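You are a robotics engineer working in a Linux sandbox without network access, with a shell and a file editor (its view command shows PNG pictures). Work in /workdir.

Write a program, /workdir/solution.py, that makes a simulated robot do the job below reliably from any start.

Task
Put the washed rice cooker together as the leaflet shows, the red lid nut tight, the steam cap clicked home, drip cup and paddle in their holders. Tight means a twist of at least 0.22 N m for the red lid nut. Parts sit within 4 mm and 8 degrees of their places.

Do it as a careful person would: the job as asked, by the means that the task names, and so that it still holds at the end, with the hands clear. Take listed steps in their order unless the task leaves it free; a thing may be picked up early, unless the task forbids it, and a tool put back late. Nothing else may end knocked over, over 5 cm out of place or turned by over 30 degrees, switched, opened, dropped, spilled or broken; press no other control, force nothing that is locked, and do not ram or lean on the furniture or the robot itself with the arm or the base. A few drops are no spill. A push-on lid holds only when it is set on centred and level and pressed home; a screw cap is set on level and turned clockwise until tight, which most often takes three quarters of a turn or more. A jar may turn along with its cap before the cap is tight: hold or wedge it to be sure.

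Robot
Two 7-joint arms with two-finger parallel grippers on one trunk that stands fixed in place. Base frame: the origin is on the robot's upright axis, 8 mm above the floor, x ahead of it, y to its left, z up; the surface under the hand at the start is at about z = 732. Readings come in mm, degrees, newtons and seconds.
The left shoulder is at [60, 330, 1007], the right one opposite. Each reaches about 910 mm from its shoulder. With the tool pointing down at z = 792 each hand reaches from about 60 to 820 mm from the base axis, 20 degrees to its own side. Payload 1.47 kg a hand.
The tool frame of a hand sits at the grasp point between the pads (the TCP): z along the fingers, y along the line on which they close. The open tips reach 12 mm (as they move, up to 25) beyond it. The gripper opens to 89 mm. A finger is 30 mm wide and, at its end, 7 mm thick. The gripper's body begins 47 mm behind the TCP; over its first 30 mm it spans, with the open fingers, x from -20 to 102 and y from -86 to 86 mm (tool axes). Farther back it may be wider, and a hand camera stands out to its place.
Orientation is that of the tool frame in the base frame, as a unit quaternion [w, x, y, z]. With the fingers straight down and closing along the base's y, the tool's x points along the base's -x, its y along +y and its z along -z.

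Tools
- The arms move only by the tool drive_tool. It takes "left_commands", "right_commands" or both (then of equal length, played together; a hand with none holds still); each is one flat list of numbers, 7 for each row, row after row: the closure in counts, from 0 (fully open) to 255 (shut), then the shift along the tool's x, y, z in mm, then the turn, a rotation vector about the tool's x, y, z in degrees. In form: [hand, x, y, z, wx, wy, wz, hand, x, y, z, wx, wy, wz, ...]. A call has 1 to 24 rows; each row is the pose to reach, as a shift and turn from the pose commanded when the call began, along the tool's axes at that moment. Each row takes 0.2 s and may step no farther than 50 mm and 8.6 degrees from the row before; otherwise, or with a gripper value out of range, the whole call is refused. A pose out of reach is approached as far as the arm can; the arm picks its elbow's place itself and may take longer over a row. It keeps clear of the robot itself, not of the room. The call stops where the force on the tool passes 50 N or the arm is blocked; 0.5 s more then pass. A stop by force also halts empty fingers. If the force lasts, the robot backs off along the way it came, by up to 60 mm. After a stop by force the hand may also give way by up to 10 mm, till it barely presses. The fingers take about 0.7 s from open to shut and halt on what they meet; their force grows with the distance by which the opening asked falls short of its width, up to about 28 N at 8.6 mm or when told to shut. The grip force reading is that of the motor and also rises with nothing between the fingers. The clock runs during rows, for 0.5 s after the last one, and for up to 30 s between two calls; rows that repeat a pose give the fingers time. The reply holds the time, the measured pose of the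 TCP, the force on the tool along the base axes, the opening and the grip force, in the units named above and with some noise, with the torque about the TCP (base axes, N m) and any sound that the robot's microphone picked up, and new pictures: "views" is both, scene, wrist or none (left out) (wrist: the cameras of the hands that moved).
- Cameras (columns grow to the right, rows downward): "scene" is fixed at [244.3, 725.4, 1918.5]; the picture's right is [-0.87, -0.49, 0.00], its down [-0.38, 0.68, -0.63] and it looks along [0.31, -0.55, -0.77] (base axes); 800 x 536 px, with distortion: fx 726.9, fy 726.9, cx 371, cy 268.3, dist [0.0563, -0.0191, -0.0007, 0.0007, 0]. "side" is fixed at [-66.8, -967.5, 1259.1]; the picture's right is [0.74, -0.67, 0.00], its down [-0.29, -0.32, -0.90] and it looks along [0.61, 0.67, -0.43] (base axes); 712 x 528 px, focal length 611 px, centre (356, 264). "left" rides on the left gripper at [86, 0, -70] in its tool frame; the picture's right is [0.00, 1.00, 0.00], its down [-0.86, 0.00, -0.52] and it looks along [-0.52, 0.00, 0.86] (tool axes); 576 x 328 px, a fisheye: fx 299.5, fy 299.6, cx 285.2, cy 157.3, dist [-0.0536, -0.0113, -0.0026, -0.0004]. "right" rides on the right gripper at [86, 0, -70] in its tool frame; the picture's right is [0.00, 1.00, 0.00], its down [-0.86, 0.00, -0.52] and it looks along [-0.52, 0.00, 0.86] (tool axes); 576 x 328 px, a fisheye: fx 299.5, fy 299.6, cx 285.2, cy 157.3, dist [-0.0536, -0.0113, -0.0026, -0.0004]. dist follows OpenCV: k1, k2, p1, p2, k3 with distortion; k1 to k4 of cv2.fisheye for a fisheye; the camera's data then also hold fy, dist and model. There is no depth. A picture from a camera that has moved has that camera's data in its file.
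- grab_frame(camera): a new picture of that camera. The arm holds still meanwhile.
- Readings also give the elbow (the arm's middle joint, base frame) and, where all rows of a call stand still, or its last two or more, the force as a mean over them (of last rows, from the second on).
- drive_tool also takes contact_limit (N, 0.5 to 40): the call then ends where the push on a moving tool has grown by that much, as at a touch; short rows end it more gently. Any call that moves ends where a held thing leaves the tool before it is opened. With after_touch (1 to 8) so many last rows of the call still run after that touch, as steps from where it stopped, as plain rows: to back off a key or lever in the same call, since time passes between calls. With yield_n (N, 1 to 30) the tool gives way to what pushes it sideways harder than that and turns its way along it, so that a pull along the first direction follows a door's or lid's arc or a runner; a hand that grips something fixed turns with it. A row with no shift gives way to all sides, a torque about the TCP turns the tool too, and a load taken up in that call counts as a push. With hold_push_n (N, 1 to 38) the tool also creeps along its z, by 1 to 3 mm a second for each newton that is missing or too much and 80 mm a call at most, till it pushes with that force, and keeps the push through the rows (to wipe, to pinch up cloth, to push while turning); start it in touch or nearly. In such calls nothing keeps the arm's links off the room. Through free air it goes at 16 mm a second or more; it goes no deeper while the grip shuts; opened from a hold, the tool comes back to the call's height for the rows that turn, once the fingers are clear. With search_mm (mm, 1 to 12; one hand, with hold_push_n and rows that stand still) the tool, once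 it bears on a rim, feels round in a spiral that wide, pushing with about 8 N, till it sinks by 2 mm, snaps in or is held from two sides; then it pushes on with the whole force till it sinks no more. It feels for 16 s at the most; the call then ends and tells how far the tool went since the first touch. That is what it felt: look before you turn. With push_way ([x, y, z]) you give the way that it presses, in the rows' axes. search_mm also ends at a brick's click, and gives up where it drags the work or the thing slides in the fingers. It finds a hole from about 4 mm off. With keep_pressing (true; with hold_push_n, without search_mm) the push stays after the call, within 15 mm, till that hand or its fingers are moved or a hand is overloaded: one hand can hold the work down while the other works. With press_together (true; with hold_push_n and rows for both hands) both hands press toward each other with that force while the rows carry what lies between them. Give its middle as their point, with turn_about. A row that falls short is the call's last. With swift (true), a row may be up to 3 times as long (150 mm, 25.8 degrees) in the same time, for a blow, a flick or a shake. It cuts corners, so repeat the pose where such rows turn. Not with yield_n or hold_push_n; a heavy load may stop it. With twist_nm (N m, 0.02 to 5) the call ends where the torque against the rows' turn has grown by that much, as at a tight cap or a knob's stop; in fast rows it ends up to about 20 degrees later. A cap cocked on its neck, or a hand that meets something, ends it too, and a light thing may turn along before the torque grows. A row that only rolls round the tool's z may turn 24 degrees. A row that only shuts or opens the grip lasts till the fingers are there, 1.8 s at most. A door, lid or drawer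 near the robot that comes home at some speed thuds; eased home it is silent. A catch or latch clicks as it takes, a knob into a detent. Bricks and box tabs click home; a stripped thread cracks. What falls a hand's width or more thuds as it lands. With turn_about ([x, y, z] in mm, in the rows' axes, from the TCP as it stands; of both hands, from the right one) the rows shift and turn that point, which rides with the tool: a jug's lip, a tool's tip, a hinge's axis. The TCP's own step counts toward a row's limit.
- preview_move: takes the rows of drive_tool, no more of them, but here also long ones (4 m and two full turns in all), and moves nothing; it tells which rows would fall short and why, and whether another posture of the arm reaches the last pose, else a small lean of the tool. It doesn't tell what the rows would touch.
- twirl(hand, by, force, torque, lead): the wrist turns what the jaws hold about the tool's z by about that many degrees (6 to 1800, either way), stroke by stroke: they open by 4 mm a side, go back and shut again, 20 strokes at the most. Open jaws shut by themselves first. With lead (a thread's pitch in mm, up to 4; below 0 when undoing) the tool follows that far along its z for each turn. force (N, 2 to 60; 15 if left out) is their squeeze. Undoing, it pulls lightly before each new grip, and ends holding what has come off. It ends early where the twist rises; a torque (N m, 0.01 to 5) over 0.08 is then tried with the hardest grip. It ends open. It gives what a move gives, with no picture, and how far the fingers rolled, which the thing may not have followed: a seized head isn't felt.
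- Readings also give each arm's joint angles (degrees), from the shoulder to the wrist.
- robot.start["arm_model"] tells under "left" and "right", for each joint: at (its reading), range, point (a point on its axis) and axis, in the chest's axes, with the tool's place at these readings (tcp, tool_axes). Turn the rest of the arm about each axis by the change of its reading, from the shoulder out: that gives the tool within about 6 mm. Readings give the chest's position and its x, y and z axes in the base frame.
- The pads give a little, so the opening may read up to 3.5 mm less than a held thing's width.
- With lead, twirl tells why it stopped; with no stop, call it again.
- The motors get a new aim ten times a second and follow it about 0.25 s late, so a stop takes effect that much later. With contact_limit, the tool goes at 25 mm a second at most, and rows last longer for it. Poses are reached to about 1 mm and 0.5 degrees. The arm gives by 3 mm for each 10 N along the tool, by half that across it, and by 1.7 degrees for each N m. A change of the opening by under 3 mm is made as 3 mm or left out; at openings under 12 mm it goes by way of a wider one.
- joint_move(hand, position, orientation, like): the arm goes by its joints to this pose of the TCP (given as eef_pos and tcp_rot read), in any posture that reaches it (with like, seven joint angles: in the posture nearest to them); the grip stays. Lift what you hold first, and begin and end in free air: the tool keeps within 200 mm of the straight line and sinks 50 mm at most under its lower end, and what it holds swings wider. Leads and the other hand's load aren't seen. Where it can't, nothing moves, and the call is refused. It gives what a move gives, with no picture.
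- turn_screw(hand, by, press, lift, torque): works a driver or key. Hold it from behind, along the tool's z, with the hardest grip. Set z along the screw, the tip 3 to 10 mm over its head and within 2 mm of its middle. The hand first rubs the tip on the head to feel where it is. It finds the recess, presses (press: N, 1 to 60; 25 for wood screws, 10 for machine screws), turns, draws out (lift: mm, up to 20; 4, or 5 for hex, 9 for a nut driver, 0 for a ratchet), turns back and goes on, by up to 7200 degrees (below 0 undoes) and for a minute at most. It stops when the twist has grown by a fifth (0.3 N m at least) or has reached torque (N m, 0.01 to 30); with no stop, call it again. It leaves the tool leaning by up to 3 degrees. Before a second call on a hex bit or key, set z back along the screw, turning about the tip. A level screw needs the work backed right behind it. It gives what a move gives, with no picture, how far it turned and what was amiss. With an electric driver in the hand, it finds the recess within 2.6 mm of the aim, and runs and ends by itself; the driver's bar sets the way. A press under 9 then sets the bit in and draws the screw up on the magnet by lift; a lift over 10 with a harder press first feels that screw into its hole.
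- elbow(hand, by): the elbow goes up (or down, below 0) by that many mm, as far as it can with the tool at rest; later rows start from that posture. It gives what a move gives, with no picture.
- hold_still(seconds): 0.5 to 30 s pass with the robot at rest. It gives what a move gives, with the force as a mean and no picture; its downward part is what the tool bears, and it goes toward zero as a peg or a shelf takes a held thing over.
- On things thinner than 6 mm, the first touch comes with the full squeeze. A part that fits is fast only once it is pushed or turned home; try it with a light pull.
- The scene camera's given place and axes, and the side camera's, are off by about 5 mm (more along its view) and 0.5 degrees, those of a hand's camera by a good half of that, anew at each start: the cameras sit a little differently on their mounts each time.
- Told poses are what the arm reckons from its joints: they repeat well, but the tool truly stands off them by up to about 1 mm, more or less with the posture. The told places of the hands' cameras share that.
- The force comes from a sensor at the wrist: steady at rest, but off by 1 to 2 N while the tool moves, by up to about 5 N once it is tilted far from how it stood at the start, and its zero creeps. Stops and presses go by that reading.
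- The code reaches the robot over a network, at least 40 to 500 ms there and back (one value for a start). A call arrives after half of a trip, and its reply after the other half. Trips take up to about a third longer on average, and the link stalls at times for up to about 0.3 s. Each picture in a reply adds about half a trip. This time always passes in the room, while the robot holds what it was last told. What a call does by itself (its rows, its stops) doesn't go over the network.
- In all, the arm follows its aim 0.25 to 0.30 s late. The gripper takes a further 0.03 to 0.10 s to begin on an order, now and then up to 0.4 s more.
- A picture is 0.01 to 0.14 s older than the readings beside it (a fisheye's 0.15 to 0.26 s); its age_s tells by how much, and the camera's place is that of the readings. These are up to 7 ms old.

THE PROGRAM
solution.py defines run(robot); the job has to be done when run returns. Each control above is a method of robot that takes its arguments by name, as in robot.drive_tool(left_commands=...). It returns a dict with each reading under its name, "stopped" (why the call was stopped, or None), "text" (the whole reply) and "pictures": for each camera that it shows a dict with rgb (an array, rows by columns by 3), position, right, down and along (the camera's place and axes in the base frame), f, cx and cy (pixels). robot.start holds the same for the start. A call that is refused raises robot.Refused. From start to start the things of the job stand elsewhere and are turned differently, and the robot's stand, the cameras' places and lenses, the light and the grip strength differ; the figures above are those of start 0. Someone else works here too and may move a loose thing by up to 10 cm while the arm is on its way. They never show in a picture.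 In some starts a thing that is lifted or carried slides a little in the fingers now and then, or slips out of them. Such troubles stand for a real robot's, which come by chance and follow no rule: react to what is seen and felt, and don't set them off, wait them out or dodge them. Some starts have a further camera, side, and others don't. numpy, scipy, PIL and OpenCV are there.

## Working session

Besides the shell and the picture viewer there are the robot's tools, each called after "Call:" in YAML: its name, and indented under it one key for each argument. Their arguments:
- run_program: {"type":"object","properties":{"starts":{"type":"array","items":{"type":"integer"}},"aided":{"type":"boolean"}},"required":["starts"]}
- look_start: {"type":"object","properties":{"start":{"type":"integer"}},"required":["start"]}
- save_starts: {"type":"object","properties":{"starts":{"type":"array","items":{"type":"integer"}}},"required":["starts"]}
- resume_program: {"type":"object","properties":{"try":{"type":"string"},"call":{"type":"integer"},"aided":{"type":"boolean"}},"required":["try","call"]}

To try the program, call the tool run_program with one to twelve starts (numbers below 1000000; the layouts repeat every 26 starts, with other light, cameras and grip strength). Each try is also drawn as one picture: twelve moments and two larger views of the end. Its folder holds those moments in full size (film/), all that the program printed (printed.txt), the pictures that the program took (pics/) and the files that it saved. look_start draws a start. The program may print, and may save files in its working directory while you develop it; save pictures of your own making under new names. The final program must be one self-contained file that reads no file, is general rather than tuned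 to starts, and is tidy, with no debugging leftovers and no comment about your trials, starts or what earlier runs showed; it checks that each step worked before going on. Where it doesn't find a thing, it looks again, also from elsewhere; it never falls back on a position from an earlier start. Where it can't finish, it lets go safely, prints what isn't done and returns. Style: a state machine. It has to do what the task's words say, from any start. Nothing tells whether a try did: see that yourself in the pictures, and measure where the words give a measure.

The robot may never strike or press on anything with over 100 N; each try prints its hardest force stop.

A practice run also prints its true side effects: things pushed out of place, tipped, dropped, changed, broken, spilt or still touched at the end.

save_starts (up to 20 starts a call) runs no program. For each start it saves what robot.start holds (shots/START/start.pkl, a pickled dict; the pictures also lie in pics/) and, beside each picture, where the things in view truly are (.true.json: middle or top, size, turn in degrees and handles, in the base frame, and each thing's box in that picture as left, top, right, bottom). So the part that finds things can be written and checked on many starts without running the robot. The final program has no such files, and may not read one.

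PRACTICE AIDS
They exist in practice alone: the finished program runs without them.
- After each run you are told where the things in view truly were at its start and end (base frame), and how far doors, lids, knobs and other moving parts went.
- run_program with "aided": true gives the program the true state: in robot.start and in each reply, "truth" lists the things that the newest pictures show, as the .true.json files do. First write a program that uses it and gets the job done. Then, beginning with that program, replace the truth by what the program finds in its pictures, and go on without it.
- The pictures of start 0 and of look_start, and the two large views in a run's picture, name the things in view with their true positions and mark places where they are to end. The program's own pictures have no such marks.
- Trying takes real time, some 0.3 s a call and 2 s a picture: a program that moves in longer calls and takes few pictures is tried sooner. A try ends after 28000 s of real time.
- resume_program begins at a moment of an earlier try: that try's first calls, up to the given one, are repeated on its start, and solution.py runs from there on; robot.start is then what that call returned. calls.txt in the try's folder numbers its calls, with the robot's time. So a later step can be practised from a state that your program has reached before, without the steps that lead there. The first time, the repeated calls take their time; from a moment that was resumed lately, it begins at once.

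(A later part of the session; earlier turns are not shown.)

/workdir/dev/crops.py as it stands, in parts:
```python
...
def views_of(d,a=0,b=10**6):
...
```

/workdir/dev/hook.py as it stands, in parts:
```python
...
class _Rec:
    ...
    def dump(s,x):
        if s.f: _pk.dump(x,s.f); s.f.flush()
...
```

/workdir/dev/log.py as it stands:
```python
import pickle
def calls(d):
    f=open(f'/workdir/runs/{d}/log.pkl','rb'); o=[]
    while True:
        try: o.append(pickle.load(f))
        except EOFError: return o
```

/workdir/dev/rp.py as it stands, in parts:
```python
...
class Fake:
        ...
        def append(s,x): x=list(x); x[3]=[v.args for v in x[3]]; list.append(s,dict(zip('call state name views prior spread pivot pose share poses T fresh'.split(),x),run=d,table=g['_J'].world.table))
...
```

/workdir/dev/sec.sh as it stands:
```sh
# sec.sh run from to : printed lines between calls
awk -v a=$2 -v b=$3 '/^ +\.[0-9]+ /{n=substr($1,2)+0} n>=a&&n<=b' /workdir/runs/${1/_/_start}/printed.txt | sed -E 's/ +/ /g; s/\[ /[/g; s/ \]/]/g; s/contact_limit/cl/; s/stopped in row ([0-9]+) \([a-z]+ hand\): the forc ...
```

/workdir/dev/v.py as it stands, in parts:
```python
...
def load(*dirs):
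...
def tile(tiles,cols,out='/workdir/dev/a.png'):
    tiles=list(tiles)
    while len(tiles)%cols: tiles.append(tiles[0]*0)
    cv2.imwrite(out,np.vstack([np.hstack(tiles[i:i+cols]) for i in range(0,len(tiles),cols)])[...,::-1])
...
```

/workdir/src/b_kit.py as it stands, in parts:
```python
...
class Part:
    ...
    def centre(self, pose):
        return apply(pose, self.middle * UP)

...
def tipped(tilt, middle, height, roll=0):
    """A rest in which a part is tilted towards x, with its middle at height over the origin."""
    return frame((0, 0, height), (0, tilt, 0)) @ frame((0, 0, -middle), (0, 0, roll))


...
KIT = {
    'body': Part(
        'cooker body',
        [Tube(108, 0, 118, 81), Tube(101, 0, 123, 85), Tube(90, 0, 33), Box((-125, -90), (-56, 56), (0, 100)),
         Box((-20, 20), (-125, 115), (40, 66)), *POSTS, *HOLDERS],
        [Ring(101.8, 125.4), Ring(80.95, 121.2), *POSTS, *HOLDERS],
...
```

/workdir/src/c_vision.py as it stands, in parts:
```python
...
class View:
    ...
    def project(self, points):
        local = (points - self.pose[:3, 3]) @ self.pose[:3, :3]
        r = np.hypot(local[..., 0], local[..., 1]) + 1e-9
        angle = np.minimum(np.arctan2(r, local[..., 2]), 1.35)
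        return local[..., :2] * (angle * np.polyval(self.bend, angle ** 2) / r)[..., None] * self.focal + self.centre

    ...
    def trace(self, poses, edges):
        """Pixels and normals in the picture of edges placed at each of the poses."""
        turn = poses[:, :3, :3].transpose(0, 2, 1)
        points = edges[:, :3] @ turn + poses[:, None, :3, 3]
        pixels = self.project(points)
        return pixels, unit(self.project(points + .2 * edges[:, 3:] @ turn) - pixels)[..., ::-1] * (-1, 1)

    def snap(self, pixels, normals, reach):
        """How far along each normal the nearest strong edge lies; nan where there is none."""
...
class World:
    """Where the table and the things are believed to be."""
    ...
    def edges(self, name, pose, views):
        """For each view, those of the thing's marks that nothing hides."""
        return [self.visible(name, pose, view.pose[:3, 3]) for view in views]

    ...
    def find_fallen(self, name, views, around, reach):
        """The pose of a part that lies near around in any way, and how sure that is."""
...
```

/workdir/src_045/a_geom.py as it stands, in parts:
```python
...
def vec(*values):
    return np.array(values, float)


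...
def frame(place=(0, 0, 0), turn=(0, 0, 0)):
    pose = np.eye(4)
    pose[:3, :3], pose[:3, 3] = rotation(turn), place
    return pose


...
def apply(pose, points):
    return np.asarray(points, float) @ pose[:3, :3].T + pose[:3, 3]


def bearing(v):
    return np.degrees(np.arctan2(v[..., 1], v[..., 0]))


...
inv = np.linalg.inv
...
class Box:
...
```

```bash
cd /workdir; grep -v '^ *\.[0-9]' runs/047_start93/printed.txt | tr -s ' ' | cut -c1-110 | grep -v "find \(gasket\|lid\|pot\)\|== \(grasp\|carry\|approach\|plan\|set_down\)" | head -60; grep -A4 "== probe_cup" runs/047_start93/printed.txt | tr -s ' ' | cut -c1-170
```

```text
== survey ['cup'] call 2 t 1043 cpu 1
== look_again ['cup'] call 27 t 1071 cpu 2
 move right relay w 22 lean 30 cost 1.4 [ -1. 57. 1. 71. 17. 24. -30.] [ 45. 57. -2. 68. -33. 38. 68.]
 track approach cup 0.23 d [-0.4 -0. 0. ] [-0. 0. 0.8] err [-0.4 -0. 12. ] yaw 0.8 tilt 0.0/89 | prior err [ 0
Trouble: the drip cup is not where it was
== recover ['cup'] call 31 t 1081 cpu 6
== search ['cup'] call 32 t 1083 cpu 6
 track follow body 0.79 d [-1.5 1.7 0.4] [-0. -0. -0.] err [-1.6 1.7 -0.1] yaw -0.0 tilt 0.0/0 | prior err [ 0
 move right relay w 49 lean -118 cost 7.5 [ -0. 59. -0. 72. 21. 23. 146.] [ 0. 17. 0. 135. 49. 38. 48.]
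 track approach cup 0.47 d [4.4 0.3 0.6] [ 0. -0. 0.3] err [ 2.4 1.2 -1.9] yaw -88.4 tilt 90.0/89 | prior err 
 move right relay w 49 lean -35 cost 5.8 [ 34. 37. -0. 111. -44. 76. 153.] [ 2. 35. 0. 104. 18. 73. 21.]
 track approach cup 0.57 d [-0.7 -0.8 -0.2] [-0. 0. 0.] err [ 0.1 1.2 -0.7] yaw -90.0 tilt 90.0/89 | prior err
Trouble: the right arm was stopped on its way: stopped in row 5 (right hand): the held thing left the tool; th
== recover ['cup'] call 79 t 1188 cpu 35
== put_aside ['cup'] call 79 t 1188 cpu 35
Trouble: the drip cup slipped out of the fingers
== recover ['cup'] call 82 t 1198 cpu 36
== search ['cup'] call 84 t 1201 cpu 36
 move right relay w 49 lean -90 cost 4.3 [ 9. 15. 0. 138. 0. 27. -22.] [ 12. 16. -0. 137. 0. 27. 102.]
 track approach cup 0.65 d [-0.1 -1. -0.1] [ 0. -0. -0.1] err [-1.1 0.3 -1.1] yaw -88.7 tilt 90.0/89 | prior e
 move right relay w 49 lean -28 cost 6.3 [ 36. 43. -0. 106. -46. 83. 155.] [ 4. 30. 0. 111. 17. 64. 23.]
 track approach cup 0.65 d [ 0.2 -0.1 -0.2] [-0. -0. 1.3] err [ 0.1 1.2 -0.7] yaw -88.7 tilt 90.0/89 | prior e
Trouble: the right arm was stopped on its way: stopped in row 7 (right hand): the held thing left the tool; th
== recover ['cup'] call 140 t 1319 cpu 66
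== search ['cup'] call 142 t 1322 cpu 66
 move right relay w 49 lean 90 cost 3.9 [ 10. 13. -0. 142. 0. 25. 2.] [ 12. 16. 0. 137. -0. 27. -78.]
 track approach cup 0.68 d [-0.2 -0.2 -0.1] [ 0. -0. -0.7] err [-1.2 0.7 -0.6] yaw 0.2 tilt 90.0/89 | prior er
 move right relay w 49 lean -28 cost 6.8 [ 36. 43. -0. 106. -46. 83. 155.] [ 4. 30. 0. 111. 17. 64. 23.]
 track approach cup 0.61 d [0.4 1.2 0.3] [ 0. -0. 0.5] err [ 0. 0.6 -0.2] yaw 0.5 tilt 90.0/89 | prior err [-0
 move left seat w 50 lean 30 cost 2.0 [ 56. 44. -2. 92. -34. 19. 55.] [ 13. 38. 1. 88. 37. 52. -98.]
 track approach cup 0.87 d [1. 0.5 0.1] [-0. -0. 0.3] err [-0.5 0.6 0.1] yaw 0.3 tilt 0.0/0 | prior err [-1.4 
== probe_cup ['cup'] call 203 t 1464 cpu 99
 move left seat w 50 lean 30 cost 2.0 [ 56. 44. -2. 92. -34. 20. 55.] [ 13. 38. 1. 88. 37. 52. -98.]
 track approach cup 0.85 d [ 0.3 -0.1 -0.1] [-0. -0. 0.3] err [-0.2 0.5 0. ] yaw 0.6 tilt 0.0/0 | prior err [-
Trouble: the left arm was stopped on its way: stopped in row 10 (left hand): the force on the tool changed by 
== recover ['cup'] call 220 t 1506 cpu 101
== put_aside ['cup'] call 220 t 1506 cpu 101
== search ['cup'] call 230 t 1534 cpu 102
 move left seat w 50 lean 30 cost 2.5 [ 56. 44. -2. 92. -34. 20. 55.] [ 13. 38. 1. 88. 37. 52. -98.]
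 track approach cup 0.90 d [ 1.3 -0.5 -0.3] [-0. -0. 0.] err [0.3 0.1 0.9] yaw -0.0 tilt 0.0/0 | prior err [-1
== probe_cup ['cup'] call 257 t 1598 cpu 118
 move left seat w 50 lean 30 cost 2.5 [ 56. 44. -2. 92. -34. 20. 55.] [ 13. 38. 1. 88. 37. 52. -98.]
 track approach cup 0.89 d [-0.1 -0.1 -0.2] [ 0. -0. -0.] err [ 0.2 -0. 0.7] yaw -0.0 tilt 0.0/0 | prior err [
Trouble: the left arm was stopped on its way: stopped in row 10 (left hand): the force on the tool changed by 
== recover ['cup'] call 275 t 1641 cpu 121
== put_aside ['cup'] call 275 t 1641 cpu 121
== search ['cup'] call 285 t 1669 cpu 122
 move left seat w 50 lean 30 cost 4.0 [ 56. 44. -2. 92. -34. 20. 55.] [ 13. 38. 1. 88. 37. 52. -98.]
 track approach cup 0.89 d [ 1.1 -0.4 -0.2] [ 0. -0. 0.1] err [0.2 0.4 0.6] yaw 0.0 tilt 0.0/0 | prior err [-0
== probe_cup ['cup'] call 311 t 1729 cpu 139
 move left seat w 50 lean 30 cost 4.0 [ 56. 44. -2. 92. -34. 20. 55.] [ 13. 38. 1. 88. 37. 52. -98.]
 track approach cup 0.85 d [ 0.2 0.2 -0. ] [ 0. -0. 0.] err [0.4 0.6 0.6] yaw 0.0 tilt 0.0/0 | prior err [0.2 
Trouble: the left arm was stopped on its way: stopped in row 10 (left hand): the force on the tool changed by 
== recover ['cup'] call 330 t 1773 cpu 142
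== put_aside ['cup'] call 330 t 1773 cpu 142
== search ['cup'] call 340 t 1800 cpu 143
 move left seat w 50 lean 45 cost 4.7 [ 57. 43. -5. 95. -87. 14. 106.] [ 8. 39. 1. 90. 56. 56. -114.]
 track approach cup 0.98 d [ 1.2 -0. -0.3] [0. 0. 0.1] err [0.1 0.8 0.8] yaw -0.2 tilt 0.0/0 | prior err [-1.1
== probe_cup ['cup'] call 366 t 1863 cpu 159
 move left seat w 50 lean 45 cost 4.7 [ 57. 43. -5. 94. -87. 14. 106.] [ 8. 39. 1. 90. 56. 56. -114.]
== probe_cup ['cup'] call 203 t 1464 cpu 99
 .204 l J [ 46 47 2 81 36 30 -64] [ 529.6 -238.6 827.3] F [0.7 0. 0.3] T-0.06 w 88.9 
 .205 l [ 0. -11.7 -0. 18.7 -0. 0. -0. ] [ 529.6 -238.8 805.4] F [ 0.4 -0.3 0.2] T-0.03 w 88.9 
 .206 l [ 0. -7.4 -0. 11.8 -0. 0. 0. ] {'contact_limit': 3} [ 529.5 -239. 791.2] F [ 0.3 -0.1 0.4] T-0.03 w 88.9 
 .207 l [ 0. 19. -0. -30.5 0. 0. 0. ] [ 529.8 -238.7 826.8] F [0.4 0. 0.3] T-0.03 w 88.9 
--
== probe_cup ['cup'] call 257 t 1598 cpu 118
 .258 l J [ 46 48 2 80 35 31 -63] [ 530.2 -240.7 826.9] F [0.5 0.1 0.1] T-0.05 w 88.9 
 .259 l [ 0. -11.7 0. 18.7 -0. 0. -0. ] [ 530.5 -240.5 805.7] F [0.3 0.2 0.1] T-0.03 w 88.9 
 .260 l [ 0. -0.2 0.8 0.2 0.1 0. 0.2] [ 529. -241. 805.1] F [0.7 0.1 0.4] T-0.06 w 88.9 
 .261 l [ 0. -6.8 0.1 10.8 -0. -0. 0. ] {'contact_limit': 3} [ 528.8 -241. 791.7] F [0.6 0.1 0.5] T-0.05 w 88.9 
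--
== probe_cup ['cup'] call 311 t 1729 cpu 139
 .312 l J [ 47 47 2 80 35 30 -64] [ 528.2 -242.2 826.5] F [0.7 0.4 0.3] T-0.07 w 88.9 
 .313 l [ 0. -11.7 -0. 18.7 0. 0. -0. ] [ 528. -241.3 804.8] F [0.8 0.3 0.1] T-0.06 w 88.9 
 .314 l [ 0. -6.8 -0. 10.8 0. 0. -0. ] {'contact_limit': 3} [ 527.8 -241.4 791.7] F [0.6 0.3 0.3] T-0.08 w 88.9 
 .315 l [ 0. 18.4 0. -29.5 -0. 0. 0. ] [ 528.1 -241.3 826.6] F [0.5 0.6 0.1] T-0.05 w 88.9 
--
== probe_cup ['cup'] call 366 t 1863 cpu 159
 .367 l J [ 47 47 1 81 36 30 -64] [ 527.4 -240.9 827.6] F [0.5 0.3 0.2] T-0.04 w 88.9 
 .368 l [ 0. -11.7 0. 18.7 -0. 0. -0. ] [ 527.3 -241.1 805.7] F [0.5 0.4 0.4] T-0.04 w 88.9 
 .369 l [ 0. -7.2 0. 11.5 -0. 0. -0. ] {'contact_limit': 3} [ 527.1 -241. 791.6] F [0.4 0.1 0.3] T-0.04 w 88.9 
 .370 l [ 0. 18.8 0. -30.1 0. 0. 0. ] [ 527.6 -240.5 827.2] F [0.4 0.5 0.3] T-0.04 w 88.9 
```

```bash
cd /workdir; bash dev/sec.sh 047_93 207 232 230; bash dev/sec.sh 047_93 270 280 200
```

```text
 .207 l [0 19. 0 -30.5 0 0 0.] [529.8 -238.7 826.8] F [0.4 0 0.3] T-0.03 w 88.9 
== plan ['cup'] call 207 t 1473 cpu 99
 move left seat w 50 lean 30 cost 2.0 [56. 44. -2. 92. -34. 20 55.] [13. 38. 1. 88. 37. 52. -98.]
== approach ['cup'] call 207 t 1473 cpu 101
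 .208 l J [57 35 -2 96 -29 25 50] [468. -232.1 864.3] F [0.6 -0.2 0.1] T-0.01 w 88.9 
 track approach cup 0.85 d [0.3 -0.1 -0.1] [0 0 0.3] err [-0.2 0.5 0.] yaw 0.6 tilt 0.0/0 | prior err [-0.5 0.6 0.1] yaw 0.3 tilt 0.0/0
== grasp ['cup'] call 210 t 1479 cpu 101
 .211 l [71. 0 0 0 0 0 -0.] [468.2 -231.9 864.1] F [0.7 -0.2 0.3] T0.00 w 64.0 
 .212 l [71. -6.3 0 36.5 0.1 0 -0.3] [479.9 -238.2 829.6] F [0.5 -0.1 0.3] T-0.01 w 64.0 
 .213 l [71. -16.5 0 28.5 0 0 0.] {'cl': 4} [479.2 -238.4 796.2] F [0.7 -0.1 0.2] T-0.01 w 64.0 
 .214 l [255. 0 0 0 0 0 0.] [479.2 -238.3 796.] F [0.7 -0.1 0.4] T0.00 w 49.9 
 .215 l [255. 0.9 0.2 -2.1 -0.1 0 0.] [479.1 -238.3 798.] F [0.4 0 0.1] T-0.01 w 49.9 
 .216 l [255. 25. 0 -43.3 0 0 0.] [479.3 -237.6 848.2] F [0.5 -0.4 0.2] T0.01 w 49.9 
== carry ['cup'] call 216 t 1490 cpu 101
 .217 l [255. 99.9 0.2 -173.2 0 0.1 0.] [478.9 -238.3 1048.4] F [0.7 0 0.2] T-0.03 w 49.9 
 .218 l [255. 10.5 -211.1 33.2 -10 -13. 24.3] [604.9 -67.3 1024.9] F [0.4 -0.1 -0.1] T-0.02 w 49.9 
 .219 l [255. -87.7 -142.5 -42.2 -13.3 13. 29.6] [668.3 91.8 1040.9] F [0.5 -0.3 0.2] T-0.05 w 49.9 
 .220 l [255. -70 -0.1 121.3 0 0 0.] {'cl': 8} [669.1 93.1 923.] F [0.3 0.9 0.9] T-0.04 w 49.7 TOUCH10
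Trouble: the left arm was stopped on its way: TOUCH10 as was asked; the commanded pose now lies on the row's line, as far along as the tool got
== recover ['cup'] call 220 t 1506 cpu 101
== put_aside ['cup'] call 220 t 1506 cpu 101
 .221 l [255. 5. 0 -8.6 0 0 -0.] [668.4 91.9 933.2] F [0.4 0.1 0.] T-0.05 w 49.7 
== carry ['cup'] call 221 t 1508 cpu 102
 .222 l [255. 70.3 0.5 -121.1 0.1 -0.1 -0.1] [667.8 92.4 1072.6] F [0.4 0.3 0.3] T-0.05 w 49.7 
 .223 l [255. 115.1 66.6 131.4 14.2 -12.6 -29.9] [608.1 -75.5 1016.9] F [0.7 -0.3 0.] T-0.02 w 49.7 
 .224 l [255. 54.2 201.7 23.9 9.2 12.3 -23.1] [476.8 -239.8 1006.] F [0.7 -0.2 0.1] T-0.02 w 49.7 
 .225 l [255. -70 -0.1 121.3 0 0 -0.] {'cl': 8} [476.9 -239.1 865.9] F [0.7 0.1 0.4] T-0.04 w 49.7 
== set_down ['cup'] call 225 t 1524 cpu 102
 .226 l [255. -32.9 -0.1 57.1 0 0 0.] {'cl': 3} [477.4 -238.1 800.2] F [0.6 -0.2 0.6] T-0.01 w 49.7 
 .227 l [255. -17.1 0 29.7 0 0 0.] {'cl': 3} [477.3 -238.9 791.5] F [0.7 -0.3 0.8] T-0.01 w 49.7 TOUCH9
 .228 l [255. -12.8 0 22.1 0 0 -0.] {'cl': 3} [477.3 -239. 791.5] F [0.6 -0.3 0.9] T-0.02 w 49.7 TOUCH4
 .229 l [71. 0 0 0 0 0 0.] [477.3 -238.9 791.4] F [0.6 -0.2 0.4] T-0.01 w 64.0 
 .230 l [71. 24. -0.1 -41.6 0 0 0.] [476.9 -238.9 839.1] F [0.8 0 0.2] T-0.04 w 64.0 
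== search ['cup'] call 230 t 1534 cpu 102
 .231 l J [57 31 -1 91 -23 33 43] [477.2 -238.8 928.7] F [0.9 -0.1 0.3] T-0.02 w 64.0 
 .232 l J [-20 -39 0 139 0 60 -1] [400.3 459.3 1080.1] F [0.9 -0.2 0.5] T0.01 w 64.0 
 .270 l [255. 1.1 0.1 -1.7 0.2 -0.1 0.] [478.7 -239.9 799.7] F [0.8 0.1 0.1] T-0.03 w 49.9 
 .271 l [255. 25. 0 -43.3 0 0 -0.] [478.3 -240.2 849.8] F [0.7 0 0.] T-0.03 w 49.9 
== carry ['cup'] call 271 t 1624 cpu 121
 .272 l [255. 99.8 -0.7 -173.3 0 -0.1 -0.] [479.1 -239.9 1049.8] F [0.4 0.1 -0.1] T-0.03 w 49.9 
 .273 l [255. 8.6 -211.7 32.8 -10 -12.6 24.2] [605.1 -68.1 1025.7] F [0.7 -0.2 0.] T-0.02 w 49.9 
 .274 l [255. -89.3 -142.6 -42. -13. 13. 29.1] [668.9 91.6 1041.2] F [0.5 0.3 0.1] T-0.06 w 49.9 
 .275 l [255. -69.9 0.5 121.3 0 0 0.] {'cl': 8} [669.3 92.6 923.3] F [0.5 0.8 0.4] T-0.04 w 49.9 TOUCH10
Trouble: the left arm was stopped on its way: TOUCH10 as was asked; the commanded pose now lies on the row's line, as far along as the tool got
== recover ['cup'] call 275 t 1641 cpu 121
== put_aside ['cup'] call 275 t 1641 cpu 121
 .276 l [255. 5. 0 -8.7 0 0 0.] [668.9 91.4 933.5] F [0.4 0.1 -0.1] T-0.04 w 49.9 
== carry ['cup'] call 276 t 1643 cpu 121
 .277 l [255. 69.5 -0.1 -121.6 0 0 0.] [668.4 92.1 1073.5] F [0.5 -0.1 0.] T-0.05 w 49.9 
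 .278 l [255. 116.2 67. 129.8 14.1 -12.4 -30.] [607.8 -75.9 1018.5] F [0.6 0 0.3] T-0.03 w 49.9 
 .279 l [255. 54.3 201.3 23.1 9.3 12.2 -23.2] [476.8 -239.3 1008.9] F [0.8 0.2 0.2] T-0.04 w 49.9 
 .280 l [255. -69.9 0.5 121.3 0 0 -0.] {'cl': 8} [477.2 -239.6 869.1] F [0.9 0.2 0.1] T-0.05 w 49.9 
== set_down ['cup'] call 280 t 1659 cpu 122
```

View /workdir/runs/047_start93/film.png

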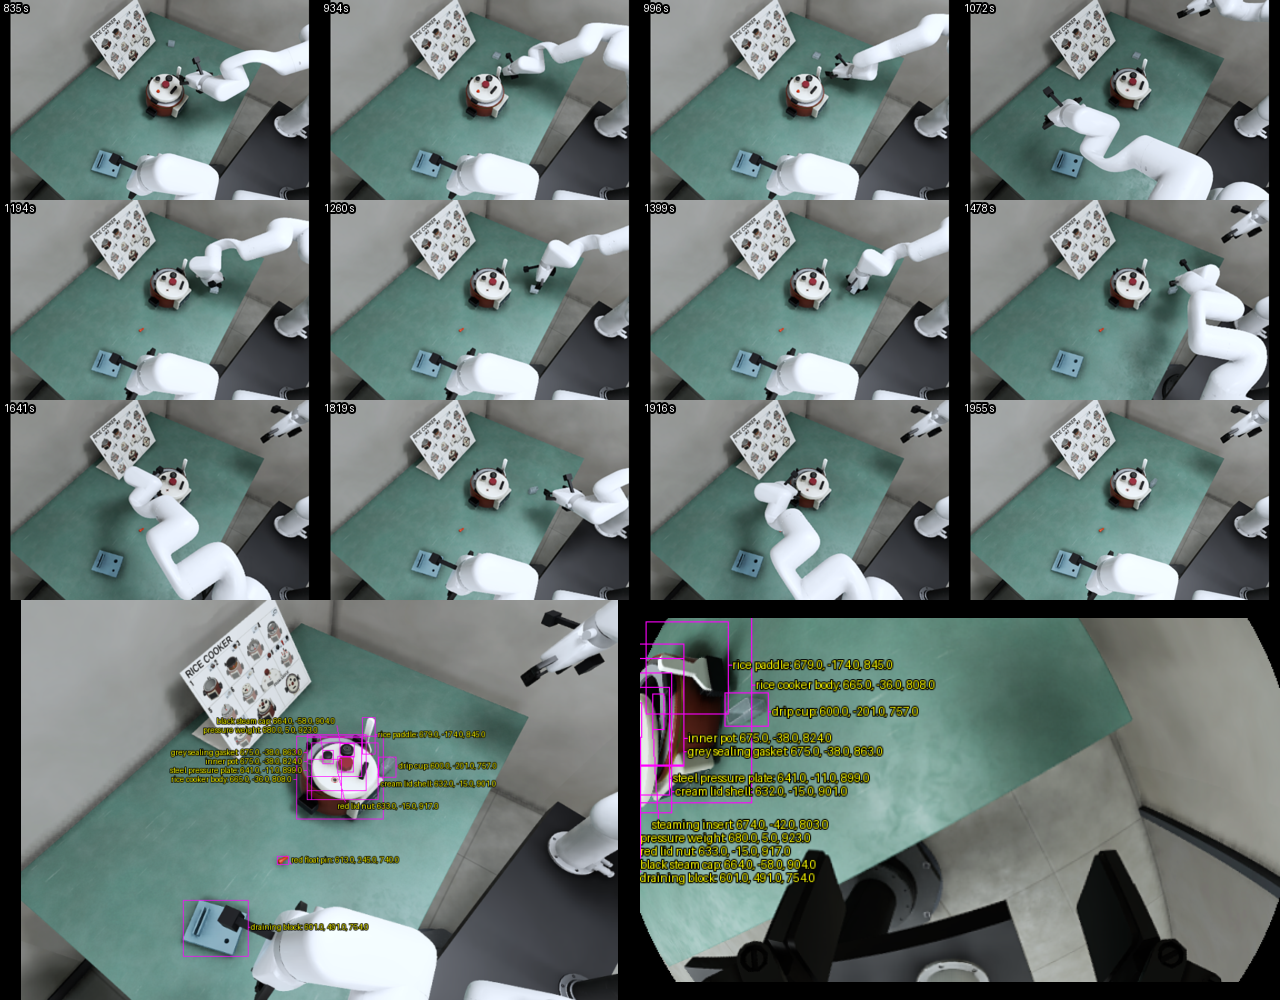

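```bash
cd /workdir; head -16 runs/047_start93/printed.txt | tr -s ' ' | cut -c1-200; bash dev/sec.sh 047_93 68 82 200;  bash dev/sec.sh 047_93 132 141 200; bash dev/sec.sh 045_93 619 626 200
```

```text
 .1 l [ 0. -0. 0. 0. -0. 0. 0.] [ 400. 459.9 1080.3] F [ 0.4 -0.2 0.1] T0.03 w 88.9 
 .2 r [ 0. 0. 0. 0. -0. 0. 0.] [545.2 270.8 810.4] F [-0.2 -0.4 0.3] T0.01 w 88.9 
== survey ['cup'] call 2 t 1043 cpu 1
 .3 l J [ 15 7 4 108 -34 25 44] [ 679.9 138.7 1079.9] F [ 0.8 -0.3 0.3] T0.04 w 88.9 
 .6 l J [ 15 0 8 105 -9 57 27] [ 580.3 139.8 1080. ] F [ 0.8 -0.1 0.4] T0.02 w 88.9 
 .9 l J [ -8 -6 0 112 3 55 -10] [ 580.3 398.8 1080.6] F [0.6 0.1 0.1] T0.00 w 88.9 
 .12 l J [ -6 1 0 117 15 17 -19] [ 679.5 400.3 1080.3] F [ 0.4 -0.3 0.1] T0.05 w 88.9 
 .15 r J [ 15 4 0 112 -29 22 37] [ 680.3 -180.5 1080. ] F [-0.6 -0.4 0.1] T0.04 w 88.9 
 .18 r J [ 16 -3 3 108 -7 56 21] [ 579.6 -180. 1080.4] F [-0.4 0.2 0.3] T-0.02 w 88.9 
 .21 r J [ -1 -3 -16 108 6 56 -21] [ 580. -479.1 1079.9] F [-0.2 -0.1 -0.1] T0.00 w 88.9 
 .24 r J [-14 4 0 112 28 22 -37] [ 679.5 -480. 1079.6] F [-0.6 -0.7 -0.3] T0.07 w 88.9 
== look_again ['cup'] call 27 t 1071 cpu 2
== plan ['cup'] call 27 t 1071 cpu 2
 .28 l J [-21 -39 0 139 0 60 -1] [ 400.6 459.6 1080.1] F [ 0.3 -0.2 0.2] T0.03 w 88.9 
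 move right relay w 22 lean 30 cost 1.4 [ -1. 57. 1. 71. 17. 24. -30.] [ 45. 57. -2. 68. -33. 38. 68.]
== approach ['cup'] call 28 t 1078 cpu 6
 .68 r [0 0 0 0 0 0 -0.] [479.8 -253.3 812.3] F [0.5 -0.4 -0.4] T0.02 w 88.9 
 .69 r J [37 22 1 108 -41 91 142] [479.8 -209.8 909.6] F [-0.5 0.5 -0.2] T0.05 w 88.9 
 .70 r J [37 32 0 109 -42 83 149] [479.9 -209.7 819.3] F [-0.5 0.8 -0.6] T0.07 w 88.9 
 track approach cup 0.57 d [-0.7 -0.8 -0.2] [0 0 0.] err [0.1 1.2 -0.7] yaw -90.0 tilt 90.0/89 | prior err [0.8 2.1 -0.5] yaw -90.0 tilt 90.0/89
== grasp ['cup'] call 72 t 1176 cpu 35
 .73 r [74. 0 0 0 0 0 0.] [480.2 -209.9 819.7] F [-0.7 0.5 -0.2] T0.08 w 62.9 
 .74 r [74. -10.3 0.7 33.2 0 0 -0.] [479.3 -231.6 792.1] F [-0.9 0.3 -0.2] T0.11 w 62.9 
 .75 r [74. -26.4 0 18.5 0 0 -0.] {'cl': 4} [478.9 -231.5 759.] F [-1. 0.7 -0.3] T0.11 w 62.9 
 .76 r [255. 0 0 0 0 0 -0.] [478.9 -231.4 759.4] F [-0.4 0.9 -0.4] T0.05 w 48.1 
 .77 r [255. 1.4 0.2 -1. 0.1 0.1 -0.1] [479. -231.3 761.5] F [-0.8 0.5 -0.2] T0.09 w 48.1 
 .78 r [255. 41. 0 -28.6 0 0 0.] [478.9 -231.4 811.] F [-0.6 0.9 -0.5] T0.06 w 48.1 
== carry ['cup'] call 78 t 1186 cpu 35
 .79 r [255. 32.8 0.1 -22.9 0.1 0 0.1] [479. -231. 845.3] F [-0.9 0.5 0.1] T0.10 w 23.7 stopped in row 5 (right hand): the held thing left the tool; the comma
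Trouble: the right arm was stopped on its way: stopped in row 5 (right hand): the held thing left the tool; the commanded pose is now the measured one
== recover ['cup'] call 79 t 1188 cpu 35
== put_aside ['cup'] call 79 t 1188 cpu 35
 .80 r [255. 8.2 0 -5.7 0 0 0.] [479. -231.6 855.3] F [-0.6 0.7 -0.4] T0.06 w 0.0 
== carry ['cup'] call 80 t 1190 cpu 36
 .81 r [255. -14.8 11.1 30.8 -13.9 -30 -54.3] {'cl': 8} [468.7 -248.3 825.4] F [-0.1 0.7 0.4] T0.05 w 0.0 
 .82 r [255. 14.3 -22.8 -12.1 25.9 -20 -54.9] {'cl': 8} [496.2 -240.2 820.7] F [0.8 0.6 0.2] T0.04 w 0.0 
Trouble: the drip cup slipped out of the fingers
== recover ['cup'] call 82 t 1198 cpu 36
 .132 r [74. -11.6 0 31.3 1.2 0 -0.6] [480.6 -230.2 790.2] F [-0.7 0.5 -0.1] T0.07 w 62.9 
 .133 r [74. -28. 0 14.9 0 0 0.] {'cl': 4} [481.4 -229.6 758.4] F [-1.1 0.5 0.] T0.13 w 62.9 
 .134 r [74. 0.1 0.4 0.2 0 0 0.] [480.6 -230.4 758.3] F [-0.9 0.5 -0.3] T0.10 w 62.9 
 .135 r [74. -0.1 -0.2 -0.3 0 0 -0.] [480.7 -230.3 758.4] F [-1. 0.4 -0.3] T0.11 w 62.9 
 .136 r [255. 0 0 0 0 0 0.] [480.8 -230.1 758.6] F [-0.9 0.2 -0.2] T0.09 w 48.4 
 .137 r [255. 1.7 -0.2 -0.6 0 0.1 0.1] [480.5 -230.2 760.6] F [-1. 0.4 -0.2] T0.11 w 48.4 
 .138 r [255. 44.2 0 -23.4 0 0 0.] [481.1 -230.4 810.9] F [-0.9 0.4 -0.3] T0.10 w 48.4 
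== carry ['cup'] call 138 t 1316 cpu 66
 .139 r [255. 35.3 -0.1 -18.7 0.2 -0.1 -0.] [480.6 -229.8 850.7] F [-1. 0.2 -0.4] T0.10 w 48.4 
 .140 r [255. -20.6 33.5 33.4 -15.2 -40.3 -42.5] [466.1 -244.1 836.4] F [-0.7 0.4 0.2] T0.08 w 0.0 stopped in row 7 (right hand): the held thing left the tool; the comma
Trouble: the right arm was stopped on its way: stopped in row 7 (right hand): the held thing left the tool; the commanded pose is now the measured one
== recover ['cup'] call 140 t 1319 cpu 66
 .141 r [74. 0 0 0 0 0 -0.] [466.2 -244.4 836.4] F [-0.7 0.2 0.2] T0.08 w 63.2 
 .619 r [74. 0 0 0 0 0 0.] [545.5 271.4 770.1] F [-0.1 -0.3 0.] T0.02 w 63.2 
 .620 r [74. -27.6 0.2 -39.3 0 0 0.] [545.2 270.7 817.9] F [-0.5 -0.1 0.3] T-0.03 w 63.2 
== plan ['cup'] call 620 t 1040 cpu 94
 .621 r J [34 49 30 72 -56 40 -125] [545.4 271.6 907.7] F [-0.1 -0.4 0.2] T0.03 w 63.2 
 .622 r J [-20 -39 -1 139 0 60 0] [399.5 -460.4 1079.8] F [-0.3 0 0.] T-0.01 w 63.2 
 move left seat w 50 lean 0 cost 1.3 [5. 22. 0 120 0 39. 35.] [17. 32. 0 94. 0 54. 115.]
== approach ['cup'] call 622 t 1046 cpu 95
 .623 l [0 0 0 0 0 0 -0.] [399.8 460.2 1080.1] F [0.6 0 0.3] T0.01 w 88.9 
 .624 l J [5 14 0 118 0 48 35] [564.1 283.4 863.6] F [0.4 -0.2 0.] T0.01 w 88.9 
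 track approach cup 0.47 d [-0.7 -0.4 -0.1] [0 0 1.7] err [0.5 1.1 0.] yaw 0.7 tilt 0.0/89 | prior err [1.2 1.5 0.1] yaw -1.0 tilt 0.0/89
== grasp ['cup'] call 626 t 1050 cpu 95
```

```bash
cd /workdir/dev; grep -l "search \['cup'\]" ../runs/*/printed.txt | while read f; do echo $(basename $(dirname $f)) $(ls $(dirname $f)/log.pkl 2>/dev/null | wc -l) $(awk '/^== search \[.cup/{s=1} /^== plan \[.cup/{if(s)printf "%s ",$5; s=0}' $f); done; cat v.py | head -40; sed -n '/^class Box/,$p' ../src/a_geom.py
```

```text
026_start11 1 512
030_start39 1 823 876
030_start40 1 691
030_start41 1 822
039_start61 1 895
039_start66 1 752
039_start67 1 816
041_start75 1 542
045_start89 1 586 662
045_start92 1 482
045_start93 1 567 601
046_start93 1 59
047_start93 1 51 104 162 251 305 360
import sys,time,pickle,glob,os; sys.path.insert(0,'/workdir/dev')
exec(''.join(open('/workdir/src/'+f).read() for f in('a_geom.py','b_kit.py','d_arm.py','c_vision.py')))
from lay import things,NAMES
np.set_printoptions(precision=2,suppress=True,linewidth=200)
SHORT={v:k for k,v in NAMES.items()}
OFF={'body':(8.5,-2.5,0),'plate':(-9.5,0,0)}
def tpose(n,t): return frame((*t['centre'][:2],t['foot_top_z'][0]),(0,0,t['yaw']+90))@frame(OFF.get(n,(0,0,0)))
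def hand_of(r,side):
    w,x,y,z=r[side+'_tcp_rot']; return frame(r[side+'_eef_pos'],Rotation.from_quat([x,y,z,w]).as_rotvec(degrees=True))
def raw(f):
    r=pickle.load(open(f,'rb')); side=list(r['pictures'])[0]
    if 'hand' not in r: r['hand']=hand_of(r,side); r['width']=r[side+'_width']
    r['side']=side; r['pic']=r['pictures'][side]; r['name']=f.split('/')[-2][1:3]+'_'+f.split('start')[-1].replace('/',':')[:-4]; return r
def load(*dirs):
    R=[raw(f) for d in dirs for f in sorted(glob.glob(f'/workdir/runs/{d}/*.pkl'))]; M={}; V=[]
    for side in('left','right'):
        P=[(r['pic'],r['hand']) for r in R if r['side']==side and r['width']>88.5]
        if P: M[side],sh=camera_mount(P[::max(1,len(P)//8)])
    for r in R:
        v=View(r['pic'],r['hand'],r['width'],M[r['side']]); v.rgb=r['pic']['rgb']; v.name=r['name']; v.r=r
        v.T={SHORT[t['name']]:t for t in r.get('truth',[]) if t['name'] in SHORT}; v.P={n:tpose(n,t) for n,t in v.T.items()}; V.append(v)
    return V
def tile(tiles,cols,out='/workdir/dev/a.png'):
    tiles=list(tiles)
    while len(tiles)%cols: tiles.append(tiles[0]*0)
    cv2.imwrite(out,np.vstack([np.hstack(tiles[i:i+cols]) for i in range(0,len(tiles),cols)])[...,::-1])
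def zoom(v,pts,size=380,text='',gamma=.7):
    uv=v.project(pts); ok=v.lookup(v.clear,uv)>0; u=uv[ok] if ok.any() else uv
    lo,hi=u.min(0),u.max(0);c=(lo+hi)/2;k=size/((hi-lo).max()+24)
    A=np.array([[k,0,size/2-k*c[0]],[0,k,size/2-k*c[1]]])
    im=cv2.warpAffine((255*(v.rgb/255.)**gamma).astype(np.uint8),A,(size,size),flags=cv2.INTER_CUBIC)
    for p in u@A[:,:2].T+A[:,2]:
        if abs(p).max()<5000: cv2.circle(im,(int(p[0]*16),int(p[1]*16)),18,(255,255,0),-1,cv2.LINE_AA,4)
    cv2.putText(im,getattr(v,'name','')+' '+text,(3,14),0,.45,(255,0,255)); return im
class Box:
    x: tuple
    y: tuple
    z: tuple
    bevel: float = 0
    draft: float = 0
    ways: tuple = (0, 1, 2)

    def distance(self, p):
        return outside(*(np.maximum(p[..., i] - high, low - p[..., i])
                         for i, (low, high) in enumerate((self.x, self.y, self.z))))

    def outline(self):
        return list(itertools.product(*(np.linspace(low, high, 2 + int((high - low) / 45))
                                        for low, high in (self.x, self.y, self.z))))

    def edges(self, eye):
        spans = np.array([self.x, self.y, self.z], float)
        middle, half, axes = spans.mean(1), np.ptp(spans, axis=1) / 2 - self.bevel, np.eye(3)
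        rows = [np.zeros((0, 6))]
        for i, a, b in itertools.product(self.ways, (-1, 1), (-1, 1)):
            faces = np.array([a * axes[i - 1], b * axes[i - 2]])
            point = middle + faces.sum(0) * half
            if np.prod(faces @ (eye - point)) < 0:
                out = unit(np.cross(axes[i], eye - point))
                point += self.bevel * out * np.sign(out @ faces.sum(0))
                ends = np.array([point - axes[i] * half, point + axes[i] * half])
                ends[:, :2] -= np.sign(ends - middle)[:, :2] * self.draft * (self.z[1] - ends[:, 2:])
                rows.append(Line(ends).edges())
        return np.vstack(rows)


def outside(*gaps):
    gaps = np.stack(gaps)
    return np.sqrt((np.maximum(gaps, 0) ** 2).sum(0)) + np.minimum(gaps.max(0), 0)
```

```bash
cd /workdir/dev; cat > cupc.py <<'E'
from crops import *
out=[]
for d,cs in (('026_start11',[512]),('030_start39',[823,876]),('039_start61',[895]),('041_start75',[542]),('045_start89',[549]),('045_start93',[567,601]),('047_start93',[51,104,162])):
    for c in cs:
        V=[v for v in views_of(d,c-9,c) if 'cup' in v.T][-3:]
        if V: print(d,c,[v.name for v in V],V[-1].T['cup'],flush=True); out.append((d,c,V))
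pickle.dump(out,open('cache/cups.pkl','wb'))
E
timeout 550 python -u cupc.py
cat > cupd.py <<'E'
from v import *
tiles=[]
for d,c,V in pickle.load(open('cache/cups.pkl','rb')):
    t=V[-1].T['cup']
    if np.ptp(t['foot_top_z'])>30: continue
    for v in V:
        # rectify the top face, true x axis to the right
        F=frame((*t['centre'][:2],t['foot_top_z'][0]+18),(0,0,t['yaw']+90))
        g=np.stack(np.meshgrid(np.linspace(-36,36,240),np.linspace(36,-36,240),[0]),-1)[:,:,0]
        im=cv2.remap(v.rgb,v.project(apply(F,g)).astype(np.float32),None,cv2.INTER_CUBIC).astype(float)
        lo,hi=np.percentile(im,(2,99)); im=np.clip((im-lo)/(hi-lo)*255,0,255).astype(np.uint8)
        cv2.putText(im,d[:3]+d[-2:]+':'+v.name,(3,14),0,.45,(255,0,255)); tiles.append(im)
tile(tiles,6)
E
python cupd.py
```

```text
026_start11 512 ['506', '509', '512'] {'name': 'drip cup', 'centre': [485.0, -291.0, 766.0], 'size': [22.0, 50.0, 48.0], 'yaw': -65.0, 'tilt': 0, 'foot_top_z': [742.0, 790.0]}
030_start39 823 ['816', '819', '823'] {'name': 'drip cup', 'centre': [453.0, 378.0, 750.0], 'size': [22.0, 50.0, 48.0], 'yaw': -81.0, 'tilt': 89, 'foot_top_z': [739.0, 762.0]}
030_start39 876 ['868', '872', '876'] {'name': 'drip cup', 'centre': [504.0, 160.0, 750.0], 'size': [22.0, 50.0, 48.0], 'yaw': -50.0, 'tilt': 89, 'foot_top_z': [739.0, 762.0]}
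039_start61 895 ['888', '891', '895'] {'name': 'drip cup', 'centre': [778.0, -253.0, 758.0], 'size': [22.0, 50.0, 48.0], 'yaw': -45.0, 'tilt': 89, 'foot_top_z': [747.0, 770.0]}
041_start75 542 ['536', '539', '542'] {'name': 'drip cup', 'centre': [439.0, 74.0, 768.0], 'size': [22.0, 50.0, 48.0], 'yaw': -26.0, 'tilt': 0, 'foot_top_z': [744.0, 792.0]}
045_start89 549 ['543', '546', '549'] {'name': 'drip cup', 'centre': [937.0, -392.0, 752.0], 'size': [22.0, 50.0, 48.0], 'yaw': -100.0, 'tilt': 89, 'foot_top_z': [741.0, 764.0]}
045_start93 567 ['560', '563', '567'] {'name': 'drip cup', 'centre': [843.0, -445.0, 744.0], 'size': [22.0, 50.0, 48.0], 'yaw': 82.0, 'tilt': 89, 'foot_top_z': [732.0, 755.0]}
045_start93 601 ['595', '598', '601'] {'name': 'drip cup', 'centre': [681.0, -240.0, 744.0], 'size': [22.0, 50.0, 48.0], 'yaw': 89.0, 'tilt': 89, 'foot_top_z': [732.0, 755.0]}
047_start93 51 ['45', '48', '51'] {'name': 'drip cup', 'centre': [839.0, -324.0, 744.0], 'size': [22.0, 50.0, 48.0], 'yaw': -75.0, 'tilt': 89, 'foot_top_z': [732.0, 755.0]}
047_start93 104 ['97', '100', '104'] {'name': 'drip cup', 'centre': [482.0, -267.0, 744.0], 'size': [22.0, 50.0, 48.0], 'yaw': -61.0, 'tilt': 89, 'foot_top_z': [732.0, 755.0]}
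047_start93 162 ['155', '158', '162'] {'name': 'drip cup', 'centre': [463.0, -258.0, 744.0], 'size': [22.0, 50.0, 48.0], 'yaw': -173.0, 'tilt': 89, 'foot_top_z': [732.0, 755.0]}
```

View /workdir/dev/a.png

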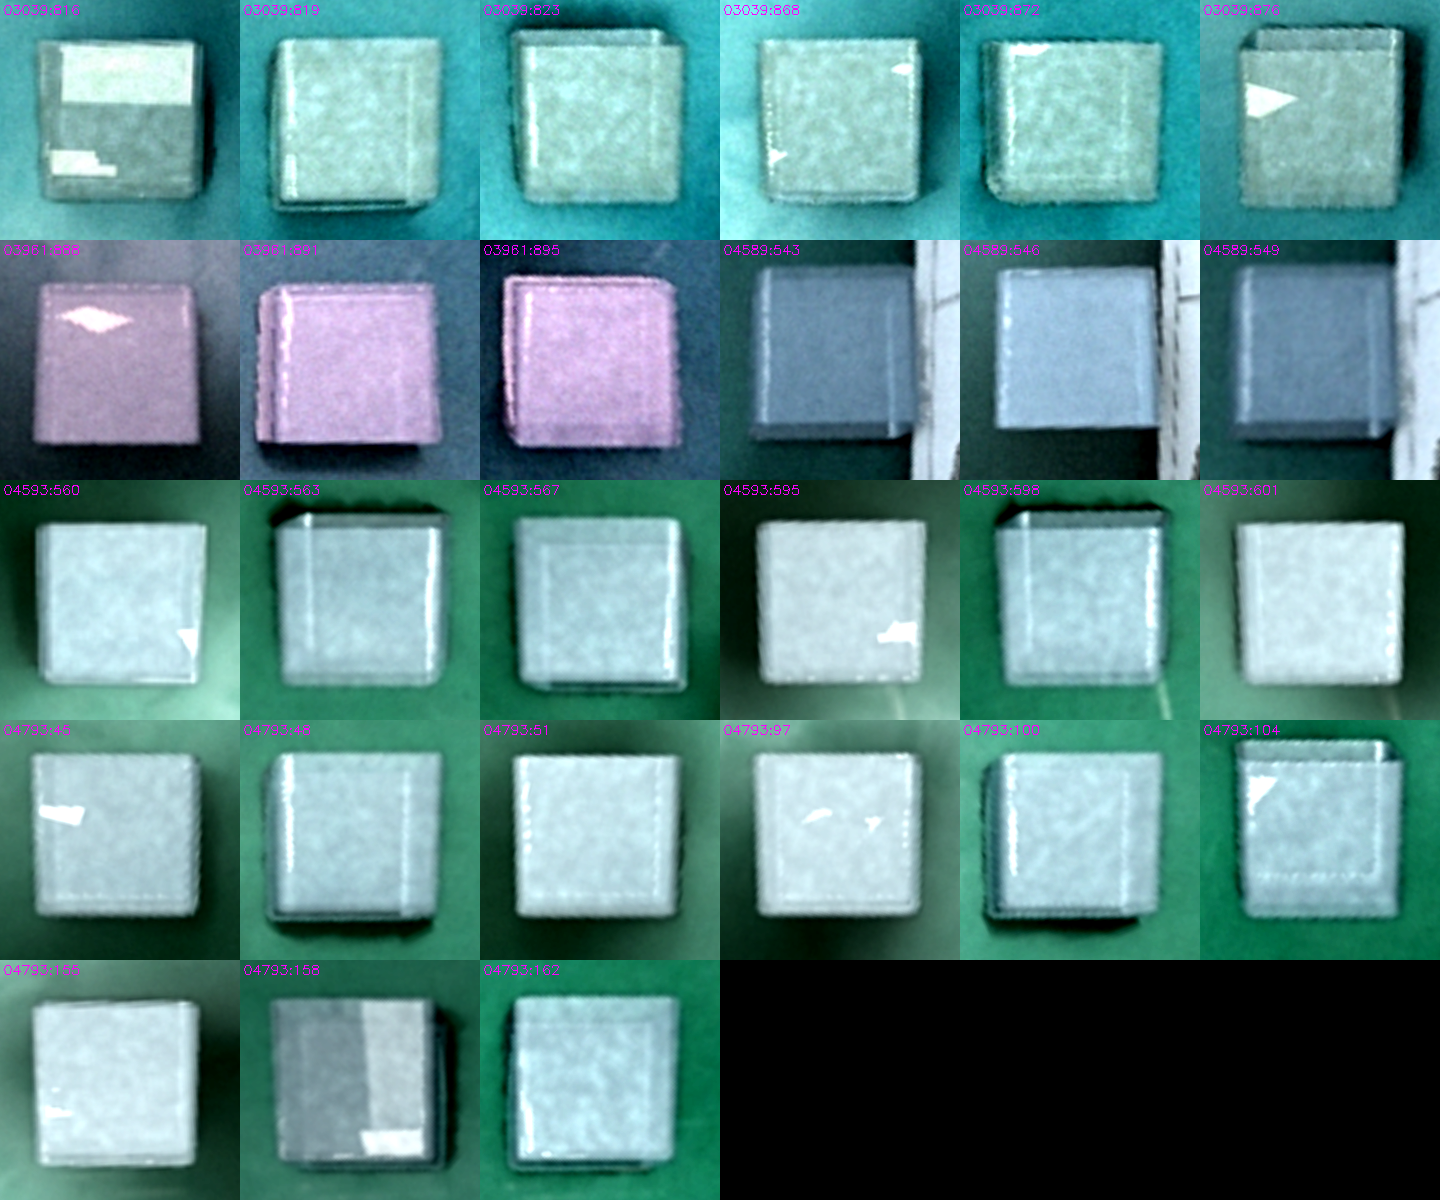

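```bash
cd /workdir/dev; cat > cupe.py <<'E'
from v import *
def flare(views,pose,reach=4):
    total=[]
    for view in views:
        sides=Box((-24.2,24.2),(-10.2,10.2),(1,47),3.3,ways=(2,)).edges(apply(inv(pose),view.pose[:3,3]))
        for side in (sides[sides[:,0]>0],sides[sides[:,0]<0]):
            (pixels,),(normals,)=view.trace(pose[None],side)
            outward=np.sign(normals[0]@(pixels[0]-view.project(KIT['cup'].centre(pose))))
            offsets=outward*view.snap(pixels,normals,reach)
            total.append(np.median(np.nan_to_num(offsets[::-1]-offsets)[:len(side)//3]))
    return np.array(total)
rng=np.random.default_rng(0)
for d,c,V in pickle.load(open('cache/cups.pkl','rb')):
    t=V[-1].T['cup']
    if np.ptp(t['foot_top_z'])>30: continue
    w=World(); w.table=t['foot_top_z'][0]+1
    p,m=w.find_fallen('cup',V,vec(*t['centre']),35)
    P=[p@tipped(k,24,24) for k in(0,90,180,270)]; P.sort(key=lambda q:(bearing(q[:3,2])-t['yaw']-180+45)%360)
    print(d,c,'%.2f'%m,'found',[q is not None and np.allclose(q,p) for q in P].index(True),np.array([np.clip(flare(V,q),-1.5,1.5).mean() for q in P]),flare(V,P[0]),flare(V,P[1]))
E
timeout 500 python -u cupe.py
```

```text
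030_start39 823 0.70 found 3 [ 0.8  0.2 -0.8 -0.2] [-0.09 -0.2   1.23  0.85  1.64  1.64] [ 2.7  -0.63  0.79 -0.48  0.16 -0.16]
030_start39 876 0.77 found 3 [ 0.02 -0.03 -0.02  0.03] [-0.24 -0.49  2.49 -0.1   0.33 -0.89] [ 1.94 -1.59  2.28 -2.38  1.29 -1.46]
039_start61 895 0.85 found 2 [-0.62 -0.02  0.62  0.01] [-2.18 -1.03 -0.67 -2.48  1.   -0.03] [ 0.02  0.15  0.1  -0.42  0.02  0.04]
045_start89 549 0.35 found 2 [ 0.    0.09 -0.   -0.09] [ 0.03  1.27 -3.67  1.25  0.48 -1.58] [-0.55  0.    0.09  2.21 -0.5   0.  ]
045_start93 567 0.78 found 0 [ 1.18 -0.06 -1.18  0.06] [1.65 3.17 2.19 0.   1.95 1.06] [ 0.77 -0.54  0.26 -0.46  0.05 -0.42]
045_start93 601 0.84 found 3 [ 0.94 -0.05 -0.94  0.05] [ 1.62  1.91  1.74  0.    2.63 -0.38] [ 1.29 -0.9   0.86 -1.03  0.77 -1.28]
047_start93 51 0.87 found 3 [ 0.87  0.03 -0.87 -0.02] [-0.26  1.19  1.29  1.54  0.    2.11] [-1.25  0.8  -0.55  0.98 -0.74  0.92]
047_start93 104 0.82 found 1 [ 0.64  0.08 -0.64 -0.08] [-0.8   1.52 -1.37  2.17  3.24  2.65] [-1.06  0.97 -0.83  1.14 -0.67  0.91]
047_start93 162 0.78 found 0 [ 0.79  0.27 -0.79 -0.27] [ 1.52  1.6   1.74  0.26 -2.26  2.41] [-0.25  0.81 -0.3   1.14 -0.43  0.65]
```

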